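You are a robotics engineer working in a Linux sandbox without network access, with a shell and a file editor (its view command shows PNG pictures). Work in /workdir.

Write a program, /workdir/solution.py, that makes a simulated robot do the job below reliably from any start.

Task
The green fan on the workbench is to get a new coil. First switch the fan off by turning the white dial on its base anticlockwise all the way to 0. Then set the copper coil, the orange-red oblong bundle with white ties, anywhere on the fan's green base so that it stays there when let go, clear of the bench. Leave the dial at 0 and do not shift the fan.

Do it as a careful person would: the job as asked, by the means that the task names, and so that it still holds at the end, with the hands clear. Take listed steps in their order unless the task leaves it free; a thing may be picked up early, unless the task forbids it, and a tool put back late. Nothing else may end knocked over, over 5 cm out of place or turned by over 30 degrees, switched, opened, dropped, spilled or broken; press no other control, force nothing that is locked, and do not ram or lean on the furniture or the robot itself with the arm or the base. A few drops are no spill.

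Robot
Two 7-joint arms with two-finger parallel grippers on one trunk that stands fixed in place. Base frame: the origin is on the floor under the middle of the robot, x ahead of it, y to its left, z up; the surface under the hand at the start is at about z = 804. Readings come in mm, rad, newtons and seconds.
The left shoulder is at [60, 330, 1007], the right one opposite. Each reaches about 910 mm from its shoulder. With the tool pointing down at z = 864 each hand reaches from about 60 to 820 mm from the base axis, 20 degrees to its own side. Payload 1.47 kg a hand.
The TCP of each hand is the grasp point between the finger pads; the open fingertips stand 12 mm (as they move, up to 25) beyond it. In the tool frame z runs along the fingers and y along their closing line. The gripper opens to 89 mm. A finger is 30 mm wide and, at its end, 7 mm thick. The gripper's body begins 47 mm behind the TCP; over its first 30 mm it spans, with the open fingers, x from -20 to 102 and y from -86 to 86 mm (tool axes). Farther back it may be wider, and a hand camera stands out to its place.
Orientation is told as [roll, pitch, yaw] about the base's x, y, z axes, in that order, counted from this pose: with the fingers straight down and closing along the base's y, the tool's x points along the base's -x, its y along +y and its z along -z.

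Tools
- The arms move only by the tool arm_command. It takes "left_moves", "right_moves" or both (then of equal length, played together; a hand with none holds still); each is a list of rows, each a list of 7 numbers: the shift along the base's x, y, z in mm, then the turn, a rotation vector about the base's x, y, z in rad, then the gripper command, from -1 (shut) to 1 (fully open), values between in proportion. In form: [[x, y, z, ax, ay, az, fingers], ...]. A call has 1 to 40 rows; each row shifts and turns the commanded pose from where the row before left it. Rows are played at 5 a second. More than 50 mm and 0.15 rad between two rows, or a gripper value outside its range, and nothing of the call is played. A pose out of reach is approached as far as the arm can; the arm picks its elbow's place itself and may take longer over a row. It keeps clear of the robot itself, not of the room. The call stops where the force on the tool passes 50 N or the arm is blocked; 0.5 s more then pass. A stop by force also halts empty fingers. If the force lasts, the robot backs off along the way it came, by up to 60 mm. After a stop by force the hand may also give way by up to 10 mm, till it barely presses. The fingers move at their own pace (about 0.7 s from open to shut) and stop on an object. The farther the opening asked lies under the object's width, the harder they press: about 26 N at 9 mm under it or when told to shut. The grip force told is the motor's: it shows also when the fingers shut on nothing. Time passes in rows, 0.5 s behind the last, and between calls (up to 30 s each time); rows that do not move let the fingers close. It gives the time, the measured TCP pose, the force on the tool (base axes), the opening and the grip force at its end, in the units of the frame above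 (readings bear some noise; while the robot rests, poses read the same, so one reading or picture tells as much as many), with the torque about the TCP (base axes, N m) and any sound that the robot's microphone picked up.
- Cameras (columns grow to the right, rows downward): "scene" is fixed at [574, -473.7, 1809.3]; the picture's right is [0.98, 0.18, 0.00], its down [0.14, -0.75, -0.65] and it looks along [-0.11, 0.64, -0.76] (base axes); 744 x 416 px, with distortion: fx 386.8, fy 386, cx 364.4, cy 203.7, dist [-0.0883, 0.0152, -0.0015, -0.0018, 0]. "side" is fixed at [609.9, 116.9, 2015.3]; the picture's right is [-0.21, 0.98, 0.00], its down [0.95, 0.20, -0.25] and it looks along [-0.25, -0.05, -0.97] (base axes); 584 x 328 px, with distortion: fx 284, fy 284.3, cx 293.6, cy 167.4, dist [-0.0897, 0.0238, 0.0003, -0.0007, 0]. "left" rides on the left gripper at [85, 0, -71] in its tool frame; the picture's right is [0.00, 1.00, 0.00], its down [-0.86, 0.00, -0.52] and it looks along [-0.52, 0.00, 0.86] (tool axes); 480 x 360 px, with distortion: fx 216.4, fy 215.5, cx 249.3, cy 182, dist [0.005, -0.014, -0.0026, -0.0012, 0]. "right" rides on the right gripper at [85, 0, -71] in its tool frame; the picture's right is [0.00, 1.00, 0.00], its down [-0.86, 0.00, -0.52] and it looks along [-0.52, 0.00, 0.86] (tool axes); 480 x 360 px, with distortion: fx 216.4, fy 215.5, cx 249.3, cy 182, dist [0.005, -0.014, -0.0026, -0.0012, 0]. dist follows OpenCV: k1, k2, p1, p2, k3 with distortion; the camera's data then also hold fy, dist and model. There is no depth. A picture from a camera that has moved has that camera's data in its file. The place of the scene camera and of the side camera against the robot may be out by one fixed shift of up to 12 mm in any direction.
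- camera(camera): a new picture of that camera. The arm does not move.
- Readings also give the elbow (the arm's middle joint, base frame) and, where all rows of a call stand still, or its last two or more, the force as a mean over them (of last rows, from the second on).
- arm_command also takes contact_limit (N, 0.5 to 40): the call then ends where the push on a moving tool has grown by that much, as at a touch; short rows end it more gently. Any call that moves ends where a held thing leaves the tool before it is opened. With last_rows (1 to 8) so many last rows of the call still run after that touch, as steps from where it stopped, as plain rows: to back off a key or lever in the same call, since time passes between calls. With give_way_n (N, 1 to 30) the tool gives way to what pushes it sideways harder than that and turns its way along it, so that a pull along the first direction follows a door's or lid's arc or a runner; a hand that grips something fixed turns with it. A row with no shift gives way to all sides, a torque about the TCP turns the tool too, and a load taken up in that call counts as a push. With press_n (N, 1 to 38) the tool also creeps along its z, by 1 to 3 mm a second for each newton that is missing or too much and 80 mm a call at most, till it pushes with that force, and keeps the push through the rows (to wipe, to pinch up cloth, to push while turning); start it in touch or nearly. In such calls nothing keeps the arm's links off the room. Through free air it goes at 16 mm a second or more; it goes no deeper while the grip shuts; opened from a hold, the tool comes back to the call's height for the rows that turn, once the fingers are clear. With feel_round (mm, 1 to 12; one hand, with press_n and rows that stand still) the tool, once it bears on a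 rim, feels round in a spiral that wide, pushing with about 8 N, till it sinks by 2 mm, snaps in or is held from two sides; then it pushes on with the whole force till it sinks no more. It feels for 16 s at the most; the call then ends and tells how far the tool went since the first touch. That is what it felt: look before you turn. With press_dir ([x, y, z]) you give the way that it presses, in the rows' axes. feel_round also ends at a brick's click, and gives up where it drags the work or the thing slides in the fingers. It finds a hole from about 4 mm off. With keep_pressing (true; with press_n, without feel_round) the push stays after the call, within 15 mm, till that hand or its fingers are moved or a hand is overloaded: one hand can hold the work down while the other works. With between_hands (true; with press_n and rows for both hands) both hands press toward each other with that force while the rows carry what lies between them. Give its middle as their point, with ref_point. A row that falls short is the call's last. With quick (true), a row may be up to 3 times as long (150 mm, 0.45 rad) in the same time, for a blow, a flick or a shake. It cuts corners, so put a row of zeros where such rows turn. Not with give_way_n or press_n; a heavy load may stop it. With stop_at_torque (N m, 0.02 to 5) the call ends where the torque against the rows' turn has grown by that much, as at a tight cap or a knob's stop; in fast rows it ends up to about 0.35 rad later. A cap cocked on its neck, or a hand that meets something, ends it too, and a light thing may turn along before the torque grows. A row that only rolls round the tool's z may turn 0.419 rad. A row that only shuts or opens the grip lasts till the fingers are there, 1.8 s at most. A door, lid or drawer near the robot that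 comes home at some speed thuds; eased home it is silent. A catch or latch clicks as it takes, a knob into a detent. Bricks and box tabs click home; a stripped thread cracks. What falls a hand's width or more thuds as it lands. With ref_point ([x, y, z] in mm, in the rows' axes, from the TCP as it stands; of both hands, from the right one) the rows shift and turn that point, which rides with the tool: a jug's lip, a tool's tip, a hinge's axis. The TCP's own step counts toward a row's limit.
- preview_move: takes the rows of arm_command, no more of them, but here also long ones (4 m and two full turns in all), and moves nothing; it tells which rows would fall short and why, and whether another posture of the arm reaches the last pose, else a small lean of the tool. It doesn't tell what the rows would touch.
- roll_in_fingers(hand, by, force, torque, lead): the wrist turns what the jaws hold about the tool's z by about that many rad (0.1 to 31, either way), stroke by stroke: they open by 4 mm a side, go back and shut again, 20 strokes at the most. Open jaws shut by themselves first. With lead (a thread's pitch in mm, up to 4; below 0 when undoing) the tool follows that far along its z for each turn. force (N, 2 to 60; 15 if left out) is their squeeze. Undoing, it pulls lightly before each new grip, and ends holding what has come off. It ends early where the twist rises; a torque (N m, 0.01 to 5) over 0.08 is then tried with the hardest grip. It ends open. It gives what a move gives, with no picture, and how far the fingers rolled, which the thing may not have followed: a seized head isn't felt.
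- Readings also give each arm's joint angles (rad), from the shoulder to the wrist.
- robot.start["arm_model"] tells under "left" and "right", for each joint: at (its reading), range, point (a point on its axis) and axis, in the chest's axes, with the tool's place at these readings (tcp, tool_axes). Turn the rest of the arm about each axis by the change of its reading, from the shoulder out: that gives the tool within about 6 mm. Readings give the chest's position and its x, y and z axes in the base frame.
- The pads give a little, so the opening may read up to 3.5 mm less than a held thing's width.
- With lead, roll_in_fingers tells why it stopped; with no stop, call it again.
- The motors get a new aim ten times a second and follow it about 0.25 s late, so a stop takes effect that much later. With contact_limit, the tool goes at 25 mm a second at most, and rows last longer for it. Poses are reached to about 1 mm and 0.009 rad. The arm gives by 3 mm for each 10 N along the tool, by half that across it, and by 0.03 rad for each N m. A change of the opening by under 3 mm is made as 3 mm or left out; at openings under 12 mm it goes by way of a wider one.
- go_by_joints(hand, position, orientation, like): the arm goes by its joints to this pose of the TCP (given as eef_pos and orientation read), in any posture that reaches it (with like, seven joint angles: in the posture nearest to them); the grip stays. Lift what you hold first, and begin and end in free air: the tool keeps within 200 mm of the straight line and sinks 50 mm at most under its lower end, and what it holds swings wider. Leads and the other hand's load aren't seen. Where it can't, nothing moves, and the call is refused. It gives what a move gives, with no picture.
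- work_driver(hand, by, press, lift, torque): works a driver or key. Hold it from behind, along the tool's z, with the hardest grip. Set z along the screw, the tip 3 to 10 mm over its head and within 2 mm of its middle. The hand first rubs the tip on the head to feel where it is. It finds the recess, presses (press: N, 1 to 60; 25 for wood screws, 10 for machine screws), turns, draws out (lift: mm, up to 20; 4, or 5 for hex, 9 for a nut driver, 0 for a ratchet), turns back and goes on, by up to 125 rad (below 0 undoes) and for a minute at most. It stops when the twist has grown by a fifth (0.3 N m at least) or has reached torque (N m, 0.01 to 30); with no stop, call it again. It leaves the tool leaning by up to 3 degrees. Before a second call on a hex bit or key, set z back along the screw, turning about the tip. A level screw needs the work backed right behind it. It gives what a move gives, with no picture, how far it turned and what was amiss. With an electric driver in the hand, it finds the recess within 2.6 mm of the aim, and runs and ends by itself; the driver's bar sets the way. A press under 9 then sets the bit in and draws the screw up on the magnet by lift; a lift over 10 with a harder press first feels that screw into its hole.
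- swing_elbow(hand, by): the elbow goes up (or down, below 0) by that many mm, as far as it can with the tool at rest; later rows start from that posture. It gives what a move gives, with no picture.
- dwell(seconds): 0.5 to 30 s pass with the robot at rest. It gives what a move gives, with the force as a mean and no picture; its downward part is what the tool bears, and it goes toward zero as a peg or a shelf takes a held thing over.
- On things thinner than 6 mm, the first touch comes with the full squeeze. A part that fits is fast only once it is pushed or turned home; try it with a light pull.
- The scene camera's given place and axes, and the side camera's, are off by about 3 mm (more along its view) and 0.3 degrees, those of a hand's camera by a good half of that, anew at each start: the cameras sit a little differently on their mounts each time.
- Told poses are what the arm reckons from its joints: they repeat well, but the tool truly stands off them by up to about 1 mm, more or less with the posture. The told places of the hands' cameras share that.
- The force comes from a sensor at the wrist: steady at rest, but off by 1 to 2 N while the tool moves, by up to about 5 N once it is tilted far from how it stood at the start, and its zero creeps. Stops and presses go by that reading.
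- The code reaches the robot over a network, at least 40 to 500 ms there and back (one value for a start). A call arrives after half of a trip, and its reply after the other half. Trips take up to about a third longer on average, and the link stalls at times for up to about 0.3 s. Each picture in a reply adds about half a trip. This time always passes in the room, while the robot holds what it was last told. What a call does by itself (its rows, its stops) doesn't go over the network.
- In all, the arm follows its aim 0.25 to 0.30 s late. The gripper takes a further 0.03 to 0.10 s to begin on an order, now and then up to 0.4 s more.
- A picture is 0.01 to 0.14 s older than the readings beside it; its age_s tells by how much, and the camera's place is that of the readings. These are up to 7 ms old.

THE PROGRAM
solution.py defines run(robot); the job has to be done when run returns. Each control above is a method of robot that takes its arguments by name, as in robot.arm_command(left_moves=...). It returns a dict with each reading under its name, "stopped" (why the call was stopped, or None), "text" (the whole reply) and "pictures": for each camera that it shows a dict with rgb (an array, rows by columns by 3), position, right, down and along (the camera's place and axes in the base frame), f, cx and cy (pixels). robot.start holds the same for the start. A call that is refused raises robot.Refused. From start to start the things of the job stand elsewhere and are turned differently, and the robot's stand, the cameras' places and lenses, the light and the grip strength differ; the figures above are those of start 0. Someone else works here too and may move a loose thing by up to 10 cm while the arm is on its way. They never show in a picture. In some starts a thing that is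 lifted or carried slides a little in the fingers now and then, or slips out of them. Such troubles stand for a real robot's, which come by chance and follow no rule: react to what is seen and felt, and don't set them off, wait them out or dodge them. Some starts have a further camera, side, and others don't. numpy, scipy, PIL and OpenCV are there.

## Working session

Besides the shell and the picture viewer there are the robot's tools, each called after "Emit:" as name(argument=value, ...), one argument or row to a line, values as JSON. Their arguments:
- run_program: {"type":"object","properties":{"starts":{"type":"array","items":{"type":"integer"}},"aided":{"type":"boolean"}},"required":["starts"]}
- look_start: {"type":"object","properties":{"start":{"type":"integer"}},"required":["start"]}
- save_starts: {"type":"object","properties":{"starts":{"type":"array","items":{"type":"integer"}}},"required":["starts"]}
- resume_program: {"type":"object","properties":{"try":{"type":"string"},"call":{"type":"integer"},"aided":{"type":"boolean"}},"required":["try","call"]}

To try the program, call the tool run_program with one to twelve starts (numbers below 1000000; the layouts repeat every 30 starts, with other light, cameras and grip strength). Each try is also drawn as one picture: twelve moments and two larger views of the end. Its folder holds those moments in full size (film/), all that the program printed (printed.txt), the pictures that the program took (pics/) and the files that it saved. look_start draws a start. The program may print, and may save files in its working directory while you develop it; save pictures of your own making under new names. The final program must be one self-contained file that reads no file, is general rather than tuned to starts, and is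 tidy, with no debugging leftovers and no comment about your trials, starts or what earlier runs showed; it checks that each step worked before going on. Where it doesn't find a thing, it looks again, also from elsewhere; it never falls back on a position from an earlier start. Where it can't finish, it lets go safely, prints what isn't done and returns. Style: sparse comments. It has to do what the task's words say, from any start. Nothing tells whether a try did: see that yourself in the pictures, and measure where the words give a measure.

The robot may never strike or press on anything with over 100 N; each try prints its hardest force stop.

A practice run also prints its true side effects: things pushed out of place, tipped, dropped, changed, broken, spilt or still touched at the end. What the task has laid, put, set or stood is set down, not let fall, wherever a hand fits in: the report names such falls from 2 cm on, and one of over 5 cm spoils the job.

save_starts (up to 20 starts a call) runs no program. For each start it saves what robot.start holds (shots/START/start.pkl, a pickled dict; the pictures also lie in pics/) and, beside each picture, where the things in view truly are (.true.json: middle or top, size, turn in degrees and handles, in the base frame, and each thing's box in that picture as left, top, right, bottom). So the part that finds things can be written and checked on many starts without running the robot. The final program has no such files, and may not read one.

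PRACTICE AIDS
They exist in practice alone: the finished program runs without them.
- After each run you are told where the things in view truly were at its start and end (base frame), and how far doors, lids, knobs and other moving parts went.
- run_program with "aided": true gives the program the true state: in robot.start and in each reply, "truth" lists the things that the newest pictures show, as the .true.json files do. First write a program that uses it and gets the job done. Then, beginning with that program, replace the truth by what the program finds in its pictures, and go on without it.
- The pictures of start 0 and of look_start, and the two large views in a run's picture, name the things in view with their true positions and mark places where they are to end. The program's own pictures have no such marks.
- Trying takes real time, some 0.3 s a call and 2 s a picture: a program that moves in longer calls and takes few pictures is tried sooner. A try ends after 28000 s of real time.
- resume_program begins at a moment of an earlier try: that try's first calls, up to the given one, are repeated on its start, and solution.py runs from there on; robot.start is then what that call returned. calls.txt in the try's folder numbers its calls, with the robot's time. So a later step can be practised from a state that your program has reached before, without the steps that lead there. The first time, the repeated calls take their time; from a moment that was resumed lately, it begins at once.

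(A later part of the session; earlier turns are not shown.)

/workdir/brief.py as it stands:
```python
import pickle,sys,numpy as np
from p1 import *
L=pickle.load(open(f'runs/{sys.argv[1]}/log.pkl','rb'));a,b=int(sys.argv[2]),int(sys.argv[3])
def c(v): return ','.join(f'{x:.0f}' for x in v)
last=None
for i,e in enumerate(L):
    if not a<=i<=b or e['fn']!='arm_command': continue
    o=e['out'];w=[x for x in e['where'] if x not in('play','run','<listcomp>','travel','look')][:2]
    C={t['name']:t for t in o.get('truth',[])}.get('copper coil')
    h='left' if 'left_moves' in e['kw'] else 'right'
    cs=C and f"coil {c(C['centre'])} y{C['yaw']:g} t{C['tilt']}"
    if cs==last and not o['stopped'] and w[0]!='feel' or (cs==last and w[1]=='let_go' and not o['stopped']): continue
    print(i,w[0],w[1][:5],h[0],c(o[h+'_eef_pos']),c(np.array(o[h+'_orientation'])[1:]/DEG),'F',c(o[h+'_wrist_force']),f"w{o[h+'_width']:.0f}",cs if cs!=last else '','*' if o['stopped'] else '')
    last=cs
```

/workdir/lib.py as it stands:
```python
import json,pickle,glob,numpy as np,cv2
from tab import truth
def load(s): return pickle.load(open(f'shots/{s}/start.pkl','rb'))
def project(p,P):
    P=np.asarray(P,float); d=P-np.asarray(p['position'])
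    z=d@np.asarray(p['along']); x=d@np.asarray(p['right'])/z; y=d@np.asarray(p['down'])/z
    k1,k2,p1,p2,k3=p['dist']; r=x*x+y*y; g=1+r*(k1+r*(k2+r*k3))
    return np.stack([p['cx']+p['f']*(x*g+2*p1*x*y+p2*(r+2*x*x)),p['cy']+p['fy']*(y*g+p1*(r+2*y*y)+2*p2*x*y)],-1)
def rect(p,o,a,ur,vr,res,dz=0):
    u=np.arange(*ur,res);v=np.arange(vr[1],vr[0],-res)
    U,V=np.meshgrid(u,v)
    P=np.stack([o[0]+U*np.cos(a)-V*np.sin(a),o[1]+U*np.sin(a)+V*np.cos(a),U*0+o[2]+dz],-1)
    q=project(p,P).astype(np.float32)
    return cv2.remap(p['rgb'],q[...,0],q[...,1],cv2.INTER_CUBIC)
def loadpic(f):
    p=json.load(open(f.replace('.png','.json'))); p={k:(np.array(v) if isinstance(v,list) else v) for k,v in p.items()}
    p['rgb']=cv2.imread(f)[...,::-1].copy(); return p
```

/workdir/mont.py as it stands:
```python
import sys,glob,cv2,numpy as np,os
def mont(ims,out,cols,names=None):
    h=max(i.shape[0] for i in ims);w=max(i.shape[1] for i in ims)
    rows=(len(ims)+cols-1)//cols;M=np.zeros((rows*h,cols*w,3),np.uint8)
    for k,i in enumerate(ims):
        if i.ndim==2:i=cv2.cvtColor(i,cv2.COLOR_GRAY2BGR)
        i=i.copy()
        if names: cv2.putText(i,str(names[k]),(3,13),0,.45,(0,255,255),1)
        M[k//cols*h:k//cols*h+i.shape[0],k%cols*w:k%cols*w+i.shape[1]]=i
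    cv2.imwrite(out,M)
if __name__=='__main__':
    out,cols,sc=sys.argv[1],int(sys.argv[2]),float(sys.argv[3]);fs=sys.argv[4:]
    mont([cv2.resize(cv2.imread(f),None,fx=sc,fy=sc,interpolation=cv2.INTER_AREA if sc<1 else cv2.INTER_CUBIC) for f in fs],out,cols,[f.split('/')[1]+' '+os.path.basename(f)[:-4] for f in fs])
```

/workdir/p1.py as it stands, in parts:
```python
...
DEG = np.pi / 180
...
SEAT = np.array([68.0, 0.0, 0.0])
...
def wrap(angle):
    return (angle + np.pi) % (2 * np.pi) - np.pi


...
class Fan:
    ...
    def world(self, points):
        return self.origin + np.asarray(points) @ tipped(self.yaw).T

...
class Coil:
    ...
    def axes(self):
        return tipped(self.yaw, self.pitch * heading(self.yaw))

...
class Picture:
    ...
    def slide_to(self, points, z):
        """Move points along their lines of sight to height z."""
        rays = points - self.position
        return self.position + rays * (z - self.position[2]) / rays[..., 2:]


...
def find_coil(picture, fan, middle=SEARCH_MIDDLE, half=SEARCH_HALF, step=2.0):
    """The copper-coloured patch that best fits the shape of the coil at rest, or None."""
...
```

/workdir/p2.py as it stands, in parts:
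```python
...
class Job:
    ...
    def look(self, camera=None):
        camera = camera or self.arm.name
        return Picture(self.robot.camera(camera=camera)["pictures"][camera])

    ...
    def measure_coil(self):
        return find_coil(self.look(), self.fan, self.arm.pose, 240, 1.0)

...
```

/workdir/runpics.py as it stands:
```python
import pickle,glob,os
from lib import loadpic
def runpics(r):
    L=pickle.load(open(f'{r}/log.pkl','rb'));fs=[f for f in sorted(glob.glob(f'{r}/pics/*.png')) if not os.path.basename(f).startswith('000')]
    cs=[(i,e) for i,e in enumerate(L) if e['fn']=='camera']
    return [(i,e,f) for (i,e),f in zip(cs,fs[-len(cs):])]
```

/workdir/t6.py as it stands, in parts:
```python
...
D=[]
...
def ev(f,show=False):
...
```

```bash
cd /workdir && cat p2.py && cat dbg.py && cat audit.py
```

```text
# ---------------------------------------------------------------- moving

class Arm:
    def __init__(self, robot, name):
        self.robot, self.name = robot, name
        self.side = 1 if name == "left" else -1
        self.state = robot.start
        joint = np.array(robot.start["arm_model"][name]["point"][0])
        self.shoulder = np.array(robot.start["chest position"]) + joint @ np.array(robot.start["chest axes"])
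        self.opening = OPEN

    def reading(self, key):
        return np.array(self.state[f"{self.name}_{key}"], float)

    @property
    def pose(self):
        """The measured pose, its yaw wound the way the last joint is."""
        position = self.reading("eef_pos")
        turn = Rotation.from_euler("xyz", self.reading("orientation")).as_matrix()
        lean = np.arctan2(norm(turn[:2, 2]), turn[2, 2]) * heading(bearing(turn[:, 2]))
        yaw = bearing((tipped(0.0, lean).T @ turn)[:, 0])
        wound = bearing(position - self.shoulder) + np.pi + self.side * self.reading("joint angles")[6]
        return np.r_[position, wound + wrap(yaw - wound), lean]

    def unwound(self, pose):
        return np.r_[pose[:3], bearing(pose[:3] - self.shoulder) + np.pi + twist(self.shoulder, pose), pose[4:]]

    def rows(self, goals, step=35.0, turn=0.13):
        poses = [self.pose]
        for goal in goals:
            change = goal - poses[-1]
            count = int(max(norm(change[:3]) / step, (abs(change[3]) + norm(change[4:])) / turn)) + 1
            poses.extend(np.linspace(poses[-1], goal, count + 1)[1:])
        return [np.r_[b[:3] - a[:3], Rotation.from_matrix(tool_axes(b) @ tool_axes(a).T).as_rotvec(),
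                      2 * self.opening / OPEN - 1].tolist() for a, b in zip(poses, poses[1:])]

    def play(self, rows, **limits):
        for first in range(0, len(rows), 40):
            self.state = self.robot.arm_command(**{f"{self.name}_moves": rows[first:first + 40]}, **limits)
            if self.state["stopped"]:
                break
        return self.state["stopped"]

    def feel(self, goal, step=35.0, turn=0.13, **limits):
        """Move until the goal or a touch; tells whether there was a touch."""
        return bool(self.play(self.rows([goal], step, turn), **limits))

    def move(self, *goals, step=35.0, **limits):
        stopped = self.play(self.rows(goals, step), **limits)
        if stopped or norm(self.pose[:3] - goals[-1][:3]) > 12:
            raise Trouble(stopped or f"the {self.name} hand fell short of its goal")

    def can_move(self, *goals):
        reply = self.robot.preview_move(**{f"{self.name}_moves": self.rows(goals, 100.0, 0.4)})
        return "fall short" not in reply["text"]

    def grip(self, opening):
        self.opening = float(np.clip(opening, 0, OPEN))
        self.play([[0.0] * 6 + [2 * self.opening / OPEN - 1]] * 2)

    def holds_coil(self):
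        return self.opening == 0 and 28 < self.reading("width") < 65

    def raise_elbow(self):
        try:
            self.state = self.robot.swing_elbow(hand=self.name, by=120)
        except self.robot.Refused:
            pass

    def lookout(self, inward, radius):
        """A pose high over the arm's own side, clear of the other arm's work."""
        pose = self.pose
        winding = np.sign(pose[3] - bearing(pose[:3] - self.shoulder) - np.pi)
        way = -self.side * inward
        return np.r_[self.shoulder + at_height(radius * heading(way), 310.0), way + np.pi + winding * 150 * DEG, 0, 0]


# ---------------------------------------------------------------- the job

class Job:
    def __init__(self, robot):
        self.robot = robot
        self.arms = [Arm(robot, "left"), Arm(robot, "right")]
        self.arm = None
        self.fan = None
        self.coil_home = None
        self.jaw_margins = cycle((13, 24, 9))
        self.dial_at_zero = False
        self.coil_laid = False
        self.coil_seated = False

    def look(self, camera=None):
        camera = camera or self.arm.name
        return Picture(self.robot.camera(camera=camera)["pictures"][camera])

    def search(self, find, name):
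        """Try all cameras; if that fails, look again from other places."""
        for view in (None, None, (0, 210), (25 * DEG, 240), (45 * DEG, 280)):
            if view:
                self.use(None)
                for arm in self.arms:
                    self.travel(arm, arm.lookout(*view))
            found = find([self.look(camera) for camera in self.robot.start["pictures"]])
            if found:
                return found
        raise Trouble(f"the {name} is not to be seen")

    def route(self, arm, goal):
        """Poses that lead to the goal clear of the fan's cage, or None."""
        start, goal = arm.pose, arm.unwound(goal)
        if self.fan is None:
            return [goal]
        count = int(max(norm(goal[:3] - start[:3]) / 30, abs(goal[3] - start[3]) / 0.24)) + 2
        try:
            return list(bent_clear(arm.shoulder, self.fan, np.linspace(start, goal, count))[1:])
        except Trouble:
            return None

    def travel(self, arm, goal):
        route = self.route(arm, goal)
        if route is None:
            raise Trouble("there is no free way past the fan's cage")
        arm.move(*route)

    def use(self, arm):
        """Work with this arm from now on, with the other one out of its way."""
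        if arm is not self.arm:
            for other in [self.arm] if self.arm else self.arms:
                if other is not arm:
                    self.travel(other, other.lookout(0, 210))
            self.arm = arm

    def overlook_fan(self):
        way = bearing(self.fan.origin - self.arm.shoulder)
        yaw = way + self.arm.side * 25 * DEG
        pose = np.r_[self.fan.origin + at_height(-105 * heading(yaw), 130.0), yaw, 0, 0]
        while norm(wrist_point(self.arm.shoulder, pose) - self.arm.shoulder) > STRETCH_RANGE[1] - 20:
            pose[:2] -= 10 * heading(way)
        self.travel(self.arm, pose)

    def measure_fan(self):
        """The fan's pose and the dial's setting from a close picture; both None if the label is not made out."""
        picture = self.look()
        rough = find_fan([picture], self.fan.origin[2])
        if rough and norm(rough.origin - self.fan.origin) < 30:
            rough.yaw = self.fan.yaw
        fan = (rough and fit_label(picture, rough)) or fit_label(picture, self.fan)
        return fan, fan and read_dial(picture, fan)

    def spot_fan(self, pictures):
        fan = find_fan(pictures, BENCH_Z + BASE_HEIGHT)
        if fan and not self.coil_home:
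            self.coil_home = best_coil(pictures, fan)
        return fan

    def approach_dial(self):
        """Locate the fan, first from afar and then from near, and choose how to lean over its dial."""
        self.fan = self.search(self.spot_fan, "fan")
        plan = plan_dial(self.arms, self.fan)
        if plan is None:
            raise Trouble("the dial is out of reach")
        self.use(plan[0])
        self.overlook_fan()
        self.arm.raise_elbow()
        fan, setting = self.measure_fan()
        self.fan = fan or self.fan
        return (plan_dial([self.arm], self.fan) or plan)[1], 80 * DEG if setting is None else setting

    def centre_on_dial(self, yaws, lean):
        """Two pictures with the hand rolled between them cancel the error of the camera's mount."""
        fans, settings, equations = [], [], []
        for yaw in yaws:
            hover = backed(dial_pose(self.fan, yaw, lean), DIAL_HOVER)
            self.travel(self.arm, hover)
            fan, setting = self.measure_fan()
            if fan is None:
                raise Trouble("the dial's label cannot be made out")
            self.fan = fan
            fans.append(fan)
            settings.append(setting)
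            equations.append(np.hstack([np.eye(3), tool_axes(hover)[:, :2]]))
        if norm(fans[0].origin - fans[1].origin) > 12:
            raise Trouble("the pictures of the dial do not agree")
        solved = np.linalg.lstsq(np.vstack(equations), np.concatenate([fan.origin for fan in fans]), rcond=None)[0]
        self.fan = Fan(solved[:3], fans[0].yaw + wrap(fans[1].yaw - fans[0].yaw) / 2)
        return settings

    def switch_off(self):
        lean, setting = self.approach_dial()
        arm = self.arm
        sweep = max(setting, 70 * DEG)
        halfway = dial_pose(self.fan, self.fan.yaw + ZERO_MARK - sweep / 2, lean)
        flip = np.pi * (abs(twist(arm.shoulder, halfway)) + sweep / 2 > 155 * DEG)
        last_yaw = self.fan.yaw + ZERO_MARK + flip
        settings = self.centre_on_dial((last_yaw, last_yaw - sweep), lean)
        setting = settings[int(np.mean(settings) > sweep / 2)]  # the view along the ridge reads best

        hold = arm.unwound(dial_pose(self.fan, self.fan.yaw + ZERO_MARK + flip - setting, lean))
        arm.move(backed(hold, DIAL_HOVER))
        arm.grip(20)
        arm.move(backed(hold, 22))
        touched = arm.feel(backed(hold, -14), step=1.2, contact_limit=3)
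        short = (hold[:3] - arm.pose[:3]) @ tool_axes(hold)[:, 2]
        if not touched or short > 6:
            raise Trouble("the fingers did not get down beside the dial's ridge")
        rise = (short + 2 + 3 * np.sin(norm(lean))) * -tool_axes(hold)[:, 2]
        self.fan.origin += rise
        hold = shifted(hold, rise)
        arm.move(hold)

        # The jaws keep some play round the ridge, so that they cannot drag the fan.
        arm.grip(13)
        if arm.feel(shifted(hold, turn=setting - 4 * DEG), turn=3 * DEG, contact_limit=7, stop_at_torque=0.3):
            raise Trouble("the dial stuck before 0")
        arm.feel(shifted(hold, turn=setting + 9 * DEG), turn=0.6 * DEG, contact_limit=4, stop_at_torque=0.08)
        arm.grip(22)
        arm.move(backed(shifted(hold, turn=setting), DIAL_HOVER + 4))
        arm.grip(OPEN)
        _, setting = self.measure_fan()
        self.overlook_fan()
        if setting is None:
            _, setting = self.measure_fan()
        if setting is None or abs(setting) > 12 * DEG:
            raise Trouble("the dial is not seen at 0")
        self.dial_at_zero = True

    def search_coil(self):
        return self.search(lambda pictures: best_coil(pictures, self.fan), "coil")

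    def measure_coil(self):
        return find_coil(self.look(), self.fan, self.arm.pose, 240, 1.0)

    def hover_over(self, coil):
        for arm, yaw, lean, seat_yaw in plan_grasps(self.arms, self.fan, coil):
            grasp = arm.unwound(coil_pose(coil.middle, yaw, lean))
            hover = backed(grasp, COIL_HOVER)
            self.use(arm)
            route = self.route(arm, hover)
            if route and arm.can_move(*route, grasp):
                arm.move(*route)
                if norm(arm.pose[:3] - hover[:3]) > 2:
                    arm.move(hover)
                return grasp, seat_yaw
        raise Trouble("the coil is out of reach")

    def reach_round_coil(self):
        """Bring the open fingers down either side of the coil, following it if it has been moved."""
        coil = None
        for _ in range(6):
            aim = coil or self.search_coil()
            grasp, seat_yaw = self.hover_over(aim)
            coil = self.measure_coil()
            if coil and coil.lies_like(aim, 4):
                break
        else:
            raise Trouble("the coil is not where the cameras put it")
        arm = self.arm
        self.coil_home = self.coil_home or coil
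        coil = coil.facing(grasp[3])
        grasp = coil_pose(coil.middle, coil.yaw, lean_along(grasp))
        # By the base the jaws may lack room or the coil may lie rolled, so the opening varies from go to go.
        by_base = self.fan.skyline(coil.footprint(20)) > self.fan.bench
        arm.grip(2 * coil.half[1] + (next(self.jaw_margins) if by_base else 17))
        if arm.feel(grasp, step=4, contact_limit=4):
            arm.move(backed(arm.pose, 2))
        seen = track_coil(self.look(), coil)
        if arm.pose[2] - grasp[2] > 31 or not (seen and seen.lies_like(coil, 12)):
            raise Trouble("the coil is not between the fingers")
        return Hold(arm.pose, coil, seen), seat_yaw if arm.pose[2] - grasp[2] < 15 else None

    def check_hold(self):
        if not self.arm.holds_coil():
            raise Trouble("the coil is not in the fingers")

    def lift_coil(self, hold):
        """Grip and lift the coil, and check by weight and by sight that it came along."""
        arm = self.arm
        unloaded = arm.reading("wrist_force")[2]
        arm.grip(0)
        self.check_hold()
        arm.move(shifted(arm.pose, LIFT * UP), step=10)
        self.check_hold()
        sag = hold.update(self.look(), arm.pose)
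        if sag is None or sag > 12 or unloaded - arm.reading("wrist_force")[2] < 0.8:
            raise Trouble("the coil slid in the fingers")

    def carry_coil(self, hold, place, yaw):
        """Carry the coil low, looking how it hangs before it passes over the fan and again at the end."""
        arm = self.arm
        start, end = arm.pose, arm.unwound(hold.laying(place, yaw, 0))
        count = int(max(norm(end[:2] - start[:2]) / 16, abs(end[3] - start[3]) / 0.07)) + 2
        path = np.array([hold.skimming(pose, self.fan) for pose in np.linspace(start, end, count)])
        path = bent_clear(arm.shoulder, self.fan, path)
        climb = np.argmax(path[:, 2] > path[0, 2] + 1)
        for stretch in np.split(path, [climb]) if climb > 3 else [path]:
            arm.move(*(hold.skimming(pose, self.fan) for pose in stretch), step=22)
            self.check_hold()
            hold.update(self.look(), arm.pose)

    def lay_coil(self, hold, place, yaw):
        """Level the coil as far as the arm can, lower it until it bears and let go."""
        arm = self.arm
        for share in (1, 0.6, 0.3, 0):
            laid = arm.unwound(hold.laying(place, yaw, share))
            above = shifted(laid, CARRY * UP)
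            if lean_along(laid) < 52 * DEG and workable(arm.shoulder, self.fan, laid, above):
                break
        arm.move(above, step=12)
        touched = arm.feel(shifted(laid, -25 * UP), step=2.5, contact_limit=4)
        self.check_hold()
        if not touched:
            raise Trouble("the coil found no support")
        arm.grip(arm.reading("width") + 13)
        arm.move(backed(arm.pose, 60 / np.cos(lean_along(laid))), step=12)
        arm.grip(OPEN)

    def seat_coil(self):
        self.coil_laid = self.coil_seated = False
        hold, seat_yaw = self.reach_round_coil()
        target = self.fan.world(SEAT), seat_yaw
        if seat_yaw is None:
            target = plan_stopover(self.arms, self.arm, self.fan, lean_along(hold.pose), self.coil_home)
            if target is None:
                raise Trouble("no grasp lets the coil be laid on the base")
        self.lift_coil(hold)
        self.carry_coil(hold, *target)
        self.lay_coil(hold, *target)
        self.coil_laid = seat_yaw is not None

    def let_go(self):
        """Set down whatever is held, then draw the hand out."""
        arm = self.arm
        if arm is None or arm.opening == OPEN:
            return
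        if arm.holds_coil():
            arm.feel(shifted(arm.pose, (self.fan.bench + 26 - arm.pose[2]) * UP), step=3, contact_limit=4)
        if arm.opening < 20:
            arm.grip(arm.reading("width") + 12)
        arm.feel(backed(arm.pose, 55), step=12)
        arm.grip(OPEN)

    def inspect(self):
        """See where the fan stands, whether its dial is still at 0 and whether the coil lies on its flat top."""
        self.overlook_fan()
        fan, setting = self.measure_fan()
        if fan and norm(fan.origin[:2] - self.fan.origin[:2]) > 18:
            self.fan = Fan(at_height(fan.origin[:2], self.fan.origin[2]), fan.yaw)
        coil = (self.coil_laid and self.measure_coil()) or self.search_coil()
        self.coil_seated = bool(np.all(np.abs(self.fan.local(coil.middle) - SEAT)[:2] < [30, 35]))
        if self.coil_seated and fan and abs(setting) > 20 * DEG:
            self.dial_at_zero = False
            raise Trouble("the dial is no longer seen at 0")

    def attempt(self, *steps):
        try:
            for step in steps:
                step()
        except (Trouble, self.robot.Refused) as trouble:
            print(f"Setback: {trouble}")

    def run(self):
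        try:
            for _ in range(12):
                if not self.dial_at_zero:
                    self.attempt(self.let_go, self.switch_off)
                if self.dial_at_zero:
                    self.attempt(self.let_go, self.seat_coil)
                    self.attempt(self.let_go, self.inspect)
                if self.dial_at_zero and self.coil_laid and self.coil_seated:
                    break
        finally:
            self.attempt(self.let_go, lambda: self.use(None))
            print("The dial is at 0." if self.dial_at_zero else "Not done: the dial is not at 0.")
            print("The coil lies on the fan's base." if self.coil_seated else "Not done: the coil is not on the base.")


def run(robot):
    Job(robot).run()


import pickle, time, inspect as _insp
class Spy:
    def __init__(s, robot):
        s._r = robot; s.start = robot.start; s.Refused = robot.Refused
        s.log = [dict(fn='start', where=[], kw={}, out={k: v for k, v in robot.start.items() if k != 'pictures'})]
    def __getattr__(s, n):
        def f(**kw):
            where = [fr.function for fr in _insp.stack(0)[1:9]]
            try:
                out = getattr(s._r, n)(**kw)
            except s.Refused as e:
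                s.log.append(dict(fn=n, where=where, kw=kw, out={'stopped': 'REFUSED ' + str(e), 'text': ''})); raise
            job = getattr(s, 'job')
            s.log.append(dict(fn=n, where=where, kw=kw, out={k: v for k, v in out.items() if k != 'pictures'},
                              fan=job.fan and (job.fan.origin.tolist(), float(job.fan.yaw))))
            return out
        return f
def run(robot):
    spy = Spy(robot); spy.job = Job(spy)
    try:
        spy.job.run()
    finally:
        pickle.dump(spy.log, open('log.pkl', 'wb'))
import pickle,sys,glob,numpy as np
from p1 import *
np.set_printoptions(suppress=True,precision=1,linewidth=200)
for r in sorted(sum([glob.glob('runs/'+a) for a in sys.argv[1:]],[])):
    L=pickle.load(open(f'{r}/log.pkl','rb'))
    def T(e,n): return next((t for t in e['out'].get('truth',[]) if t['name']==n),None)
    s=f"{r[5:]} n{len(L)} t{[e['out']['clock'] for e in L if 'clock' in e['out']][-1]:.0f}"
    F=[(max(np.linalg.norm(e['out'][h+'_wrist_force']) for h in('left','right')),i) for i,e in enumerate(L) if 'left_wrist_force' in e['out']]
    s+=" Fmax %.1f@%d"%max(F)
    for i,e in enumerate(L):
        w=e['where'];o=e['out']
        h='left' if 'left_moves' in e['kw'] else 'right'
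        if e['kw'].get('stop_at_torque')==0.08:
            D=T(e,'fan speed dial')
            s+=f" |{h[0]} Tz{o[h+'_wrist_torque'][2]}"+(f" err{np.array(e['fan'][0])-D['pivot']+2*UP} d{D['now']}" if D else '')
        if 'lay_coil' in w and 'grip' in w and 'feel' in L[i-1]['where']:
            a,b=T(L[i-1],'copper coil'),T(L[min(i+2,len(L)-1)],'copper coil')
            s+=f" |{h[0]} Fz{L[i-1]['out'][h+'_wrist_force'][2]}"
            if a and b: s+=f" rel{np.array(b['centre'])-a['centre']} tilt{a['tilt']}>{b['tilt']} at{Fan(np.array(e['fan'][0]),e['fan'][1]).local(b['centre'])}"
        if o.get('stopped') and 'feel' not in w: s+=f" STOP@{i}"
    print(s)
    P=[l.strip()[9:60] for l in open(f'{r}/printed.txt') if not l.startswith('The ')]
    if P: print('    ',P)
```

```bash
cd /workdir && cat t3.py && cat t6.py && cat t7.py; ls runs | tail -30
```

```text
from p1 import *
from runpics import *
import time
np.set_printoptions(suppress=True,precision=1,linewidth=170)
E=[];t=time.time()
for r in sorted(glob.glob('runs/009*')+glob.glob('runs/01[01256]*')):
    for i,e,f in runpics(r):
        if e['where'][1:3]!=['measure_coil','reach_round_coil'] and e['where'][1:3]!=['measure_coil','inspect']: continue
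        if r.startswith('runs/009') and i>34: continue
        fan=Fan(np.array(e['fan'][0]),e['fan'][1]);p=Picture(loadpic(f));c=find_coil(p,fan,p.position,260,1.)
        C={t['name']:t for t in e['out']['truth']}['copper coil']
        if c is None: print(r,i,None,e['where'][2]);continue
        x=np.r_[c.middle-C['centre'],wrap(2*(c.yaw-(C['yaw']+90)*DEG))/2/DEG,c.misfit,c.half[2]]
        if C['tilt']==0:
            E.append(x)
            if abs(x[:4]).max()>7 or x[4]>2.5 or x[5]>20: print(r,i,x,e['where'][2])
E=np.array(E);print(len(E),E.mean(0),E.std(0),abs(E).max(0),(time.time()-t)/len(E))
from p1 import *
import p1
from runpics import *
from mont import mont
np.set_printoptions(suppress=True,precision=1,linewidth=170)
D=[]
for r in sorted(glob.glob('runs/009*')+glob.glob('runs/01[0125]*')):
  P=runpics(r);L=pickle.load(open(f'{r}/log.pkl','rb'));k=0
  for i,e,f in P:
    if not ('lift_coil' in e['where'] or ('feel' in L[i-1]['where'] and 'reach_round_coil' in e['where'])): continue
    k+=1
    if k>4: continue
    C={t['name']:t for t in e['out']['truth']}['copper coil']
    D.append((r[5:]+f' {i}',Picture(loadpic(f)),C))
n0=len(D)
for p,C,_ in pickle.load(open('runs/014_start29/tilt.pkl','rb')): D.append(('tilt',Picture(p),C))
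def ev(f,show=False):
    E=[]
    for n,p,C in D:
        yaw=C['yaw']*DEG+90*DEG
        if heading(yaw)@p.axes[1][:2]<0: yaw+=np.pi
        g=Coil(np.array(C['centre'],float),yaw,COIL_HALF)
        c=f(p,g)
        E.append(np.r_[(c.middle-C['centre'])@g.axes,c.pitch/DEG+C['tilt'],c.misfit] if c else np.full(5,np.nan))
    E=np.array(E)
    print('nan',np.isnan(E[:,0]).sum(),'mean',np.nanmean(E[:n0],0),'sd',np.nanstd(E[:n0],0),'max',np.nanmax(abs(E[:n0]),0),'tilt',E[n0:,3])
    return E
if __name__=='__main__':
  ev(track_coil)
  cop=p1.copper
  for ratio in (1.36,1.6,1.8):
    def c2(rgb):
        red, green, blue = cv2.split(cv2.GaussianBlur(rgb, (0, 0), 1.0))
        return cop(rgb)&(red>ratio*green)&(red-green>0.06)
    p1.copper=c2
    def t2(picture,coil):
        ends = [o[picture.pixels(o)[:, 1] < len(picture.rgb)-32] for o in copper_outlines(picture, coil.middle, 140, coil.middle[2], 1.0)]
        fits = [fit_coil(picture, end, coil) for end in ends if len(end) > 12]
        return min(fits, key=lambda fit: fit.misfit, default=None)
    print(ratio);ev(t2)
  mont([np.uint8(D[n0+k][1].rgb[...,::-1]*255) for k in (0,3,9)],'v/a.png',3,[D[n0+k][2]['tilt'] for k in (0,3,9)])
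from t6 import *
E=ev(track_coil)
def pairs(E):
    d=[]
    for k in range(n0-1):
        a,b=D[k][0].split(),D[k+1][0].split()
        if a[0]==b[0] and int(b[1])-int(a[1])==3: d.append(E[k+1]-E[k])
    d=np.array(d);print('  pair',len(d),np.nanmean(d,0),np.nanstd(d,0),np.nanmin(d,0),np.nanmax(d,0))
pairs(E)
for lo,hi in((200,300),(200,270),(215,290)):
  def t2(picture,coil):
    outlines = []
    for line in copper_outlines(picture, coil.middle, 140, coil.middle[2], 1.0):
        r=picture.pixels(line)[:,1]
        outlines.append(line[picture.shows(line)&((r<lo)|(r>hi))])
    fits = [fit_coil(picture, outline, coil) for outline in outlines if len(outline) > 20]
    return min((fit for fit in fits if fit.misfit < 4), key=lambda fit: fit.misfit, default=None)
  pairs(ev(t2))
011_start16
011_start17
011_start18
011_start19
011_start21
011_start22
011_start24
011_start25
011_start27
011_start28
012_start12
012_start13
012_start15
012_start16
012_start18
012_start29
013_start29
014_start29
015_start20
015_start23
015_start29
015_start7
016_start1
016_start10
016_start11
016_start14
016_start2
016_start3
016_start8
016_start9
```

```bash
cd /workdir && cat runpics.py && cat > t3.py <<'EOF'
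from p1 import *
from runpics import *
import time
np.set_printoptions(suppress=True,precision=1,linewidth=170)
E=[];t=time.time()
for r in sorted(glob.glob('runs/009*')+glob.glob('runs/01[01256789]*')):
    L=pickle.load(open(f'{r}/log.pkl','rb'))
    for i,e,f in runpics(r):
        if e['where'][1:3]!=['measure_coil','reach_round_coil'] and e['where'][1:3]!=['measure_coil','inspect']: continue
        if r.startswith('runs/009') and i>34: continue
        h=e['kw']['camera']
        tcp=np.array(next(x['out'][h+'_eef_pos'] for x in L[i::-1] if h+'_eef_pos' in x['out']))
        fan=Fan(np.array(e['fan'][0]),e['fan'][1]);p=Picture(loadpic(f));c=find_coil(p,fan,tcp,240,1.)
        C={t['name']:t for t in e['out']['truth']}.get('copper coil')
        if c is None or C is None: print(r,i,c is None, C is None,e['where'][2]);continue
        x=np.r_[c.middle-C['centre'],wrap(2*(c.yaw-(C['yaw']+90)*DEG))/2/DEG,c.misfit,c.half[2]]
        if C['tilt']==0:
            E.append(x)
            if abs(x[:4]).max()>7 or x[4]>2.5 or x[5]>20: print(r,i,x,e['where'][2])
E=np.array(E);print(len(E),E.mean(0),E.std(0),abs(E).max(0),(time.time()-t)/len(E))
EOF
python t3.py | tail -30
cat > t7.py <<'EOF'
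from t6 import *
E=ev(track_coil)
def pairs(E):
    d=[]
    for k in range(n0-1):
        a,b=D[k][0].split(),D[k+1][0].split()
        if a[0]==b[0] and int(b[1])-int(a[1])==3: d.append(E[k+1]-E[k])
    d=np.array(d);print('  pair',len(d),np.nanmean(d,0),np.nanstd(d,0),np.nanmin(d,0),np.nanmax(d,0))
pairs(E)
EOF
python t7.py
```

```text
import pickle,glob,os
from lib import loadpic
def runpics(r):
    L=pickle.load(open(f'{r}/log.pkl','rb'));fs=[f for f in sorted(glob.glob(f'{r}/pics/*.png')) if not os.path.basename(f).startswith('000')]
    cs=[(i,e) for i,e in enumerate(L) if e['fn']=='camera']
    return [(i,e,f) for (i,e),f in zip(cs,fs[-len(cs):])]
runs/011_start18 49 True False inspect
runs/011_start19 49 [  9.7 -30.5  13.1 -30.5   1.6  24.5] inspect
runs/011_start21 52 True False inspect
runs/011_start22 49 [-23.7   2.5  -3.6  -4.1   2.4  18. ] inspect
runs/011_start24 50 True False inspect
runs/011_start25 33 [-6.9  3.5  6.4 -9.7  2.  24.5] reach_round_coil
runs/011_start25 57 True False inspect
runs/011_start27 50 [-25.7  21.5  -4.1 -81.3   5.5  18. ] inspect
runs/011_start28 49 True False inspect
runs/012_start12 80 [-14.6   5.8  -3.5   8.6   2.9  18. ] inspect
runs/012_start13 49 True False inspect
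runs/012_start15 78 True False inspect
runs/012_start16 51 True False inspect
runs/012_start18 50 True False inspect
runs/012_start29 52 [11.8 10.2 12.6 -3.7  0.7 24.5] inspect
runs/012_start29 76 True False inspect
runs/015_start20 80 True False inspect
runs/015_start23 53 True False inspect
runs/015_start29 54 True False inspect
runs/015_start7 73 True False inspect
runs/016_start1 77 True False inspect
runs/016_start10 151 True False inspect
runs/016_start11 80 True False inspect
runs/016_start14 111 True False inspect
runs/016_start2 32 [ 1.1 -7.3 -0.3 -0.3  0.6 18. ] reach_round_coil
runs/016_start2 86 True False inspect
runs/016_start3 164 True False inspect
runs/016_start8 131 True False inspect
runs/016_start9 95 True False inspect
111 [ 0.7  0.2  0.3 -1.6  0.7 18.2] [5.5 4.9 2.6 9.4 0.6 1.2] [28.3 30.5 14.1 81.3  5.5 24.5] 0.25654601621198225
nan 0 mean [ 0.3 -1.1  3.8 -2.9  0.5] sd [1.3 1.6 3.2 1.4 0.1] max [4.  5.1 9.3 5.5 1.5] tilt [-0.8  1.1 -0.4 -0.6 -2.2 -2.8 -3.  -5.8 -7.2 -7.6]
  pair 47 [-0.   0.  -0.6  0.4  0.1] [0.6 0.5 1.3 1.7 0.2] [-1.2 -1.8 -3.3 -3.  -0.1] [1.2 1.1 2.9 6.4 1. ]
```

```bash
cd /workdir && python - <<'EOF'
from p1 import *
from runpics import *
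r='runs/016_start1'
L=pickle.load(open(f'{r}/log.pkl','rb'))
for i,e in enumerate(L):
    if i>72: print(i,e['fn'],e['where'][:4],e['kw'].get('camera'))
for i,e,f in runpics(r)[-4:]: print(i,e['where'][:3],f)
print(len(runpics(r)), len([e for e in L if e['fn']=='camera']))
EOF
ls runs/016_start1/pics | tail
```

```text
73 arm_command ['play', 'move', 'lay_coil', 'seat_coil'] None
74 arm_command ['play', 'grip', 'lay_coil', 'seat_coil'] None
75 arm_command ['play', 'move', 'travel', 'overlook_fan'] None
76 camera ['look', 'measure_fan', 'inspect', 'attempt'] left
77 camera ['look', 'measure_coil', 'inspect', 'attempt'] left
78 camera ['look', 'search', 'search_coil', 'inspect'] scene
79 camera ['look', 'search', 'search_coil', 'inspect'] right
80 camera ['look', 'search', 'search_coil', 'inspect'] left
81 camera ['look', 'search', 'search_coil', 'inspect'] side
82 arm_command ['play', 'move', 'travel', 'use'] None
78 ['look', 'search', 'search_coil'] runs/016_start1/pics/094_scene.png
79 ['look', 'search', 'search_coil'] runs/016_start1/pics/095_right.png
80 ['look', 'search', 'search_coil'] runs/016_start1/pics/096_left.png
81 ['look', 'search', 'search_coil'] runs/016_start1/pics/097_side.png
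37 37
093_left.json
093_left.png
094_scene.json
094_scene.png
095_right.json
095_right.png
096_left.json
096_left.png
097_side.json
097_side.png
```

View /workdir/runs/016_start1/pics/093_left.png

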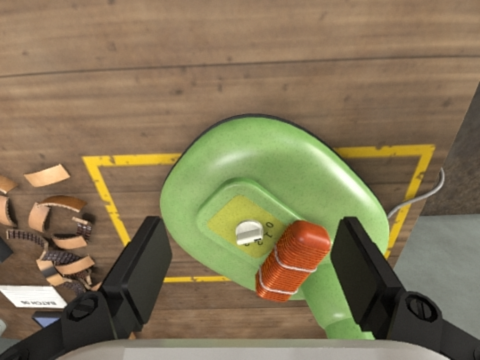

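```bash
cd /workdir && python - <<'EOF'
from p1 import *
from runpics import *
from mont import mont
np.set_printoptions(suppress=True,precision=1,linewidth=170)
n=0;ims=[];lab=[]
for r in sorted(glob.glob('runs/01[156]*')):
    L=pickle.load(open(f'{r}/log.pkl','rb'))
    i,e,f=[x for x in runpics(r) if x[1]['where'][1:3]==['measure_coil','inspect']][-1]
    print(r[5:], L[i+1]['where'][:3][-1], end='; ')
    if n<12: ims.append(cv2.imread(f)); lab.append(r[5:])
    n+=1
mont(ims,'v/a.png',4,lab)
EOF
```

```text
011_start14 search_coil; 011_start15 search_coil; 011_start16 search_coil; 011_start17 search_coil; 011_start18 search_coil; 011_start19 travel; 011_start21 search_coil; 011_start22 travel; 011_start24 search_coil; 011_start25 search_coil; 011_start27 travel; 011_start28 search_coil; 015_start20 search_coil; 015_start23 search_coil; 015_start29 search_coil; 015_start7 search_coil; 016_start1 search_coil; 016_start10 search_coil; 016_start11 search_coil; 016_start14 search_coil; 016_start2 search_coil; 016_start3 search_coil; 016_start8 search_coil; 016_start9 search_coil; 
```

View /workdir/v/a.png

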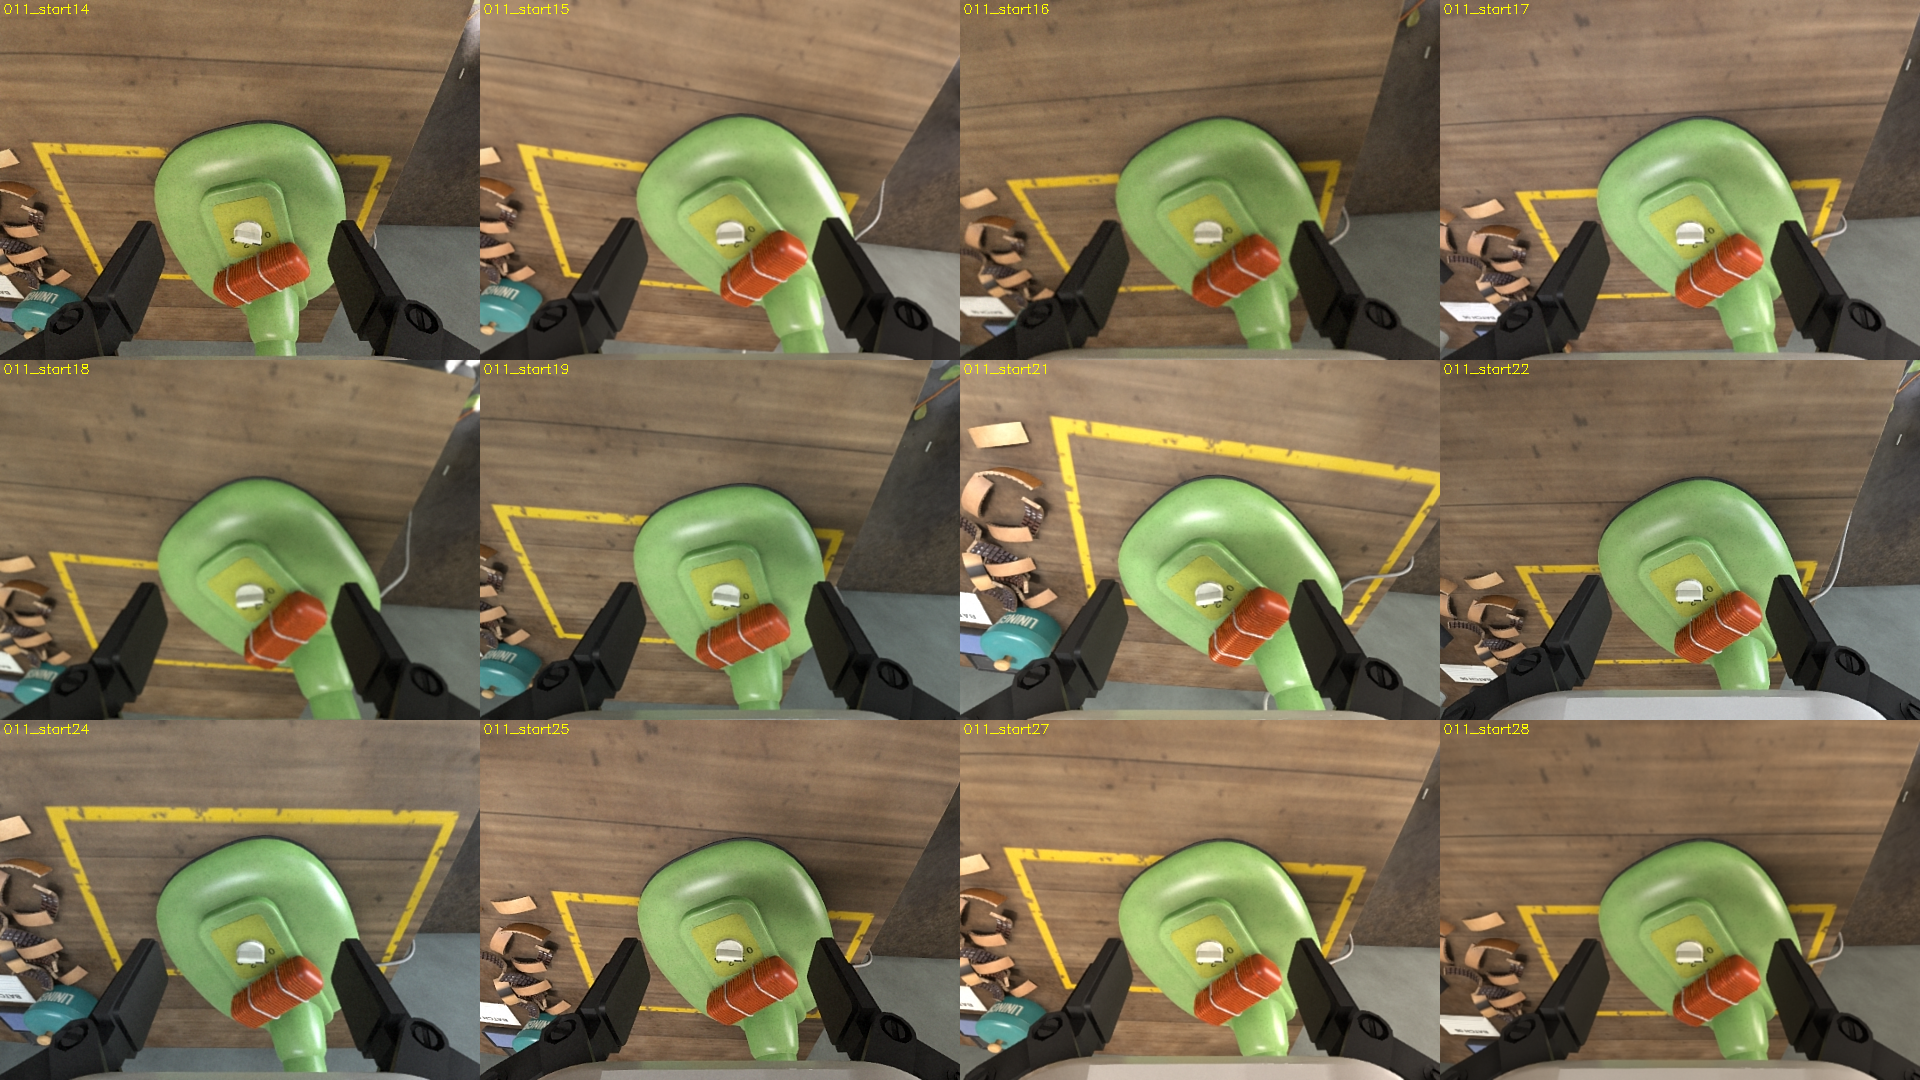

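```bash
cd /workdir && python - <<'EOF'
s=open('p2.py').read()
s=s.replace('''    def measure_coil(self):
        return find_coil(self.look(), self.fan, self.arm.pose, 240, 1.0)
''','''    def measure_coil(self, near):
        picture = self.look()
        return find_coil(picture, self.fan, picture.slide_to(near, self.fan.bench), 240, 1.0)
''')
s=s.replace("coil = self.measure_coil()\n","coil = self.measure_coil(aim.middle)\n")
s=s.replace("self.coil_laid and self.measure_coil())","self.coil_laid and self.measure_coil(self.fan.world(SEAT)))")
open('p2.py','w').write(s)
s=open('t3.py').read()
s=s.replace("c=find_coil(p,fan,tcp,240,1.)","near=fan.world(SEAT) if e['where'][2]=='inspect' else p.slide_to(p.position+100*(p.axes[2]*0.86+p.axes[1]*0.05),fan.bench+18);c=find_coil(p,fan,p.slide_to(near,fan.bench),240,1.)")
open('t3.py','w').write(s)
EOF
python t3.py | tail -30
```

```text
runs/010_start10 49 [11.5 -1.6 -3.7 -1.6  0.5 18. ] inspect
runs/010_start3 50 [ 7.7  3.2 -3.7 -0.7  0.7 18. ] inspect
runs/010_start4 70 [ 9.2  0.4 -2.7  0.6  0.6 18. ] inspect
runs/010_start8 49 [ 8.5 -2.4 -4.1  1.4  0.9 18. ] inspect
runs/011_start14 49 [ 9.6 -0.5 -3.6 -2.   0.5 18. ] inspect
runs/011_start16 50 [ 9.3  0.7 -4.  -2.1  0.6 18. ] inspect
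runs/011_start17 65 [ 8.3  1.  -3.2  0.3  0.6 18. ] inspect
runs/011_start18 49 [ 9.3  3.  -4.9  0.3  1.1 18. ] inspect
runs/011_start19 49 [ 8.9 -2.7 -3.9 -5.6  0.9 18. ] inspect
runs/011_start21 52 [ 7.4 -2.5 -2.  -0.1  0.7 18. ] inspect
runs/011_start25 33 [ 0.2 -1.8 -0.1 -2.4  2.6 18. ] reach_round_coil
runs/012_start16 51 [12.6  4.3 -3.8 -1.4  0.7 18. ] inspect
runs/012_start29 76 [ 8.9  0.2 -4.  -0.9  0.6 18. ] inspect
runs/016_start10 151 [ 8.7 -2.6 -1.2 -0.1  0.6 18. ] inspect
runs/016_start14 111 [ 8.8 -0.5 -3.7  0.7  0.6 18. ] inspect
runs/016_start2 32 [ 1.  -7.4 -0.3 -0.4  0.6 18. ] reach_round_coil
runs/016_start3 164 [ 8.5  3.1 -3.6 -0.7  0.6 18. ] inspect
runs/016_start8 131 [ 8.3 -1.8 -4.6  0.1  0.9 18. ] inspect
148 [ 2.8  0.3 -1.1 -0.2  0.6 18. ] [3.1 1.9 1.9 1.  0.2 0. ] [12.6  7.4  5.2  5.6  2.6 18. ] 0.17877611115172104
```

```bash
cd /workdir && cat p1.py p2.py dbg.py > solution.py && python brief.py 016_start2 28 38 2>&1 | tail -14; python - <<'EOF'
from runpics import *
for i,e,f in runpics('runs/016_start2'):
    if i==32: print(f)
EOF
```

```text
31 move hover l 354,26,907 30,97 F 0,-0,0 w89 coil 314,-105,826 y-172 t0 
37 feel reach l 316,-102,838 30,98 F 0,-0,0 w66  
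runs/016_start2/pics/040_left.png
```

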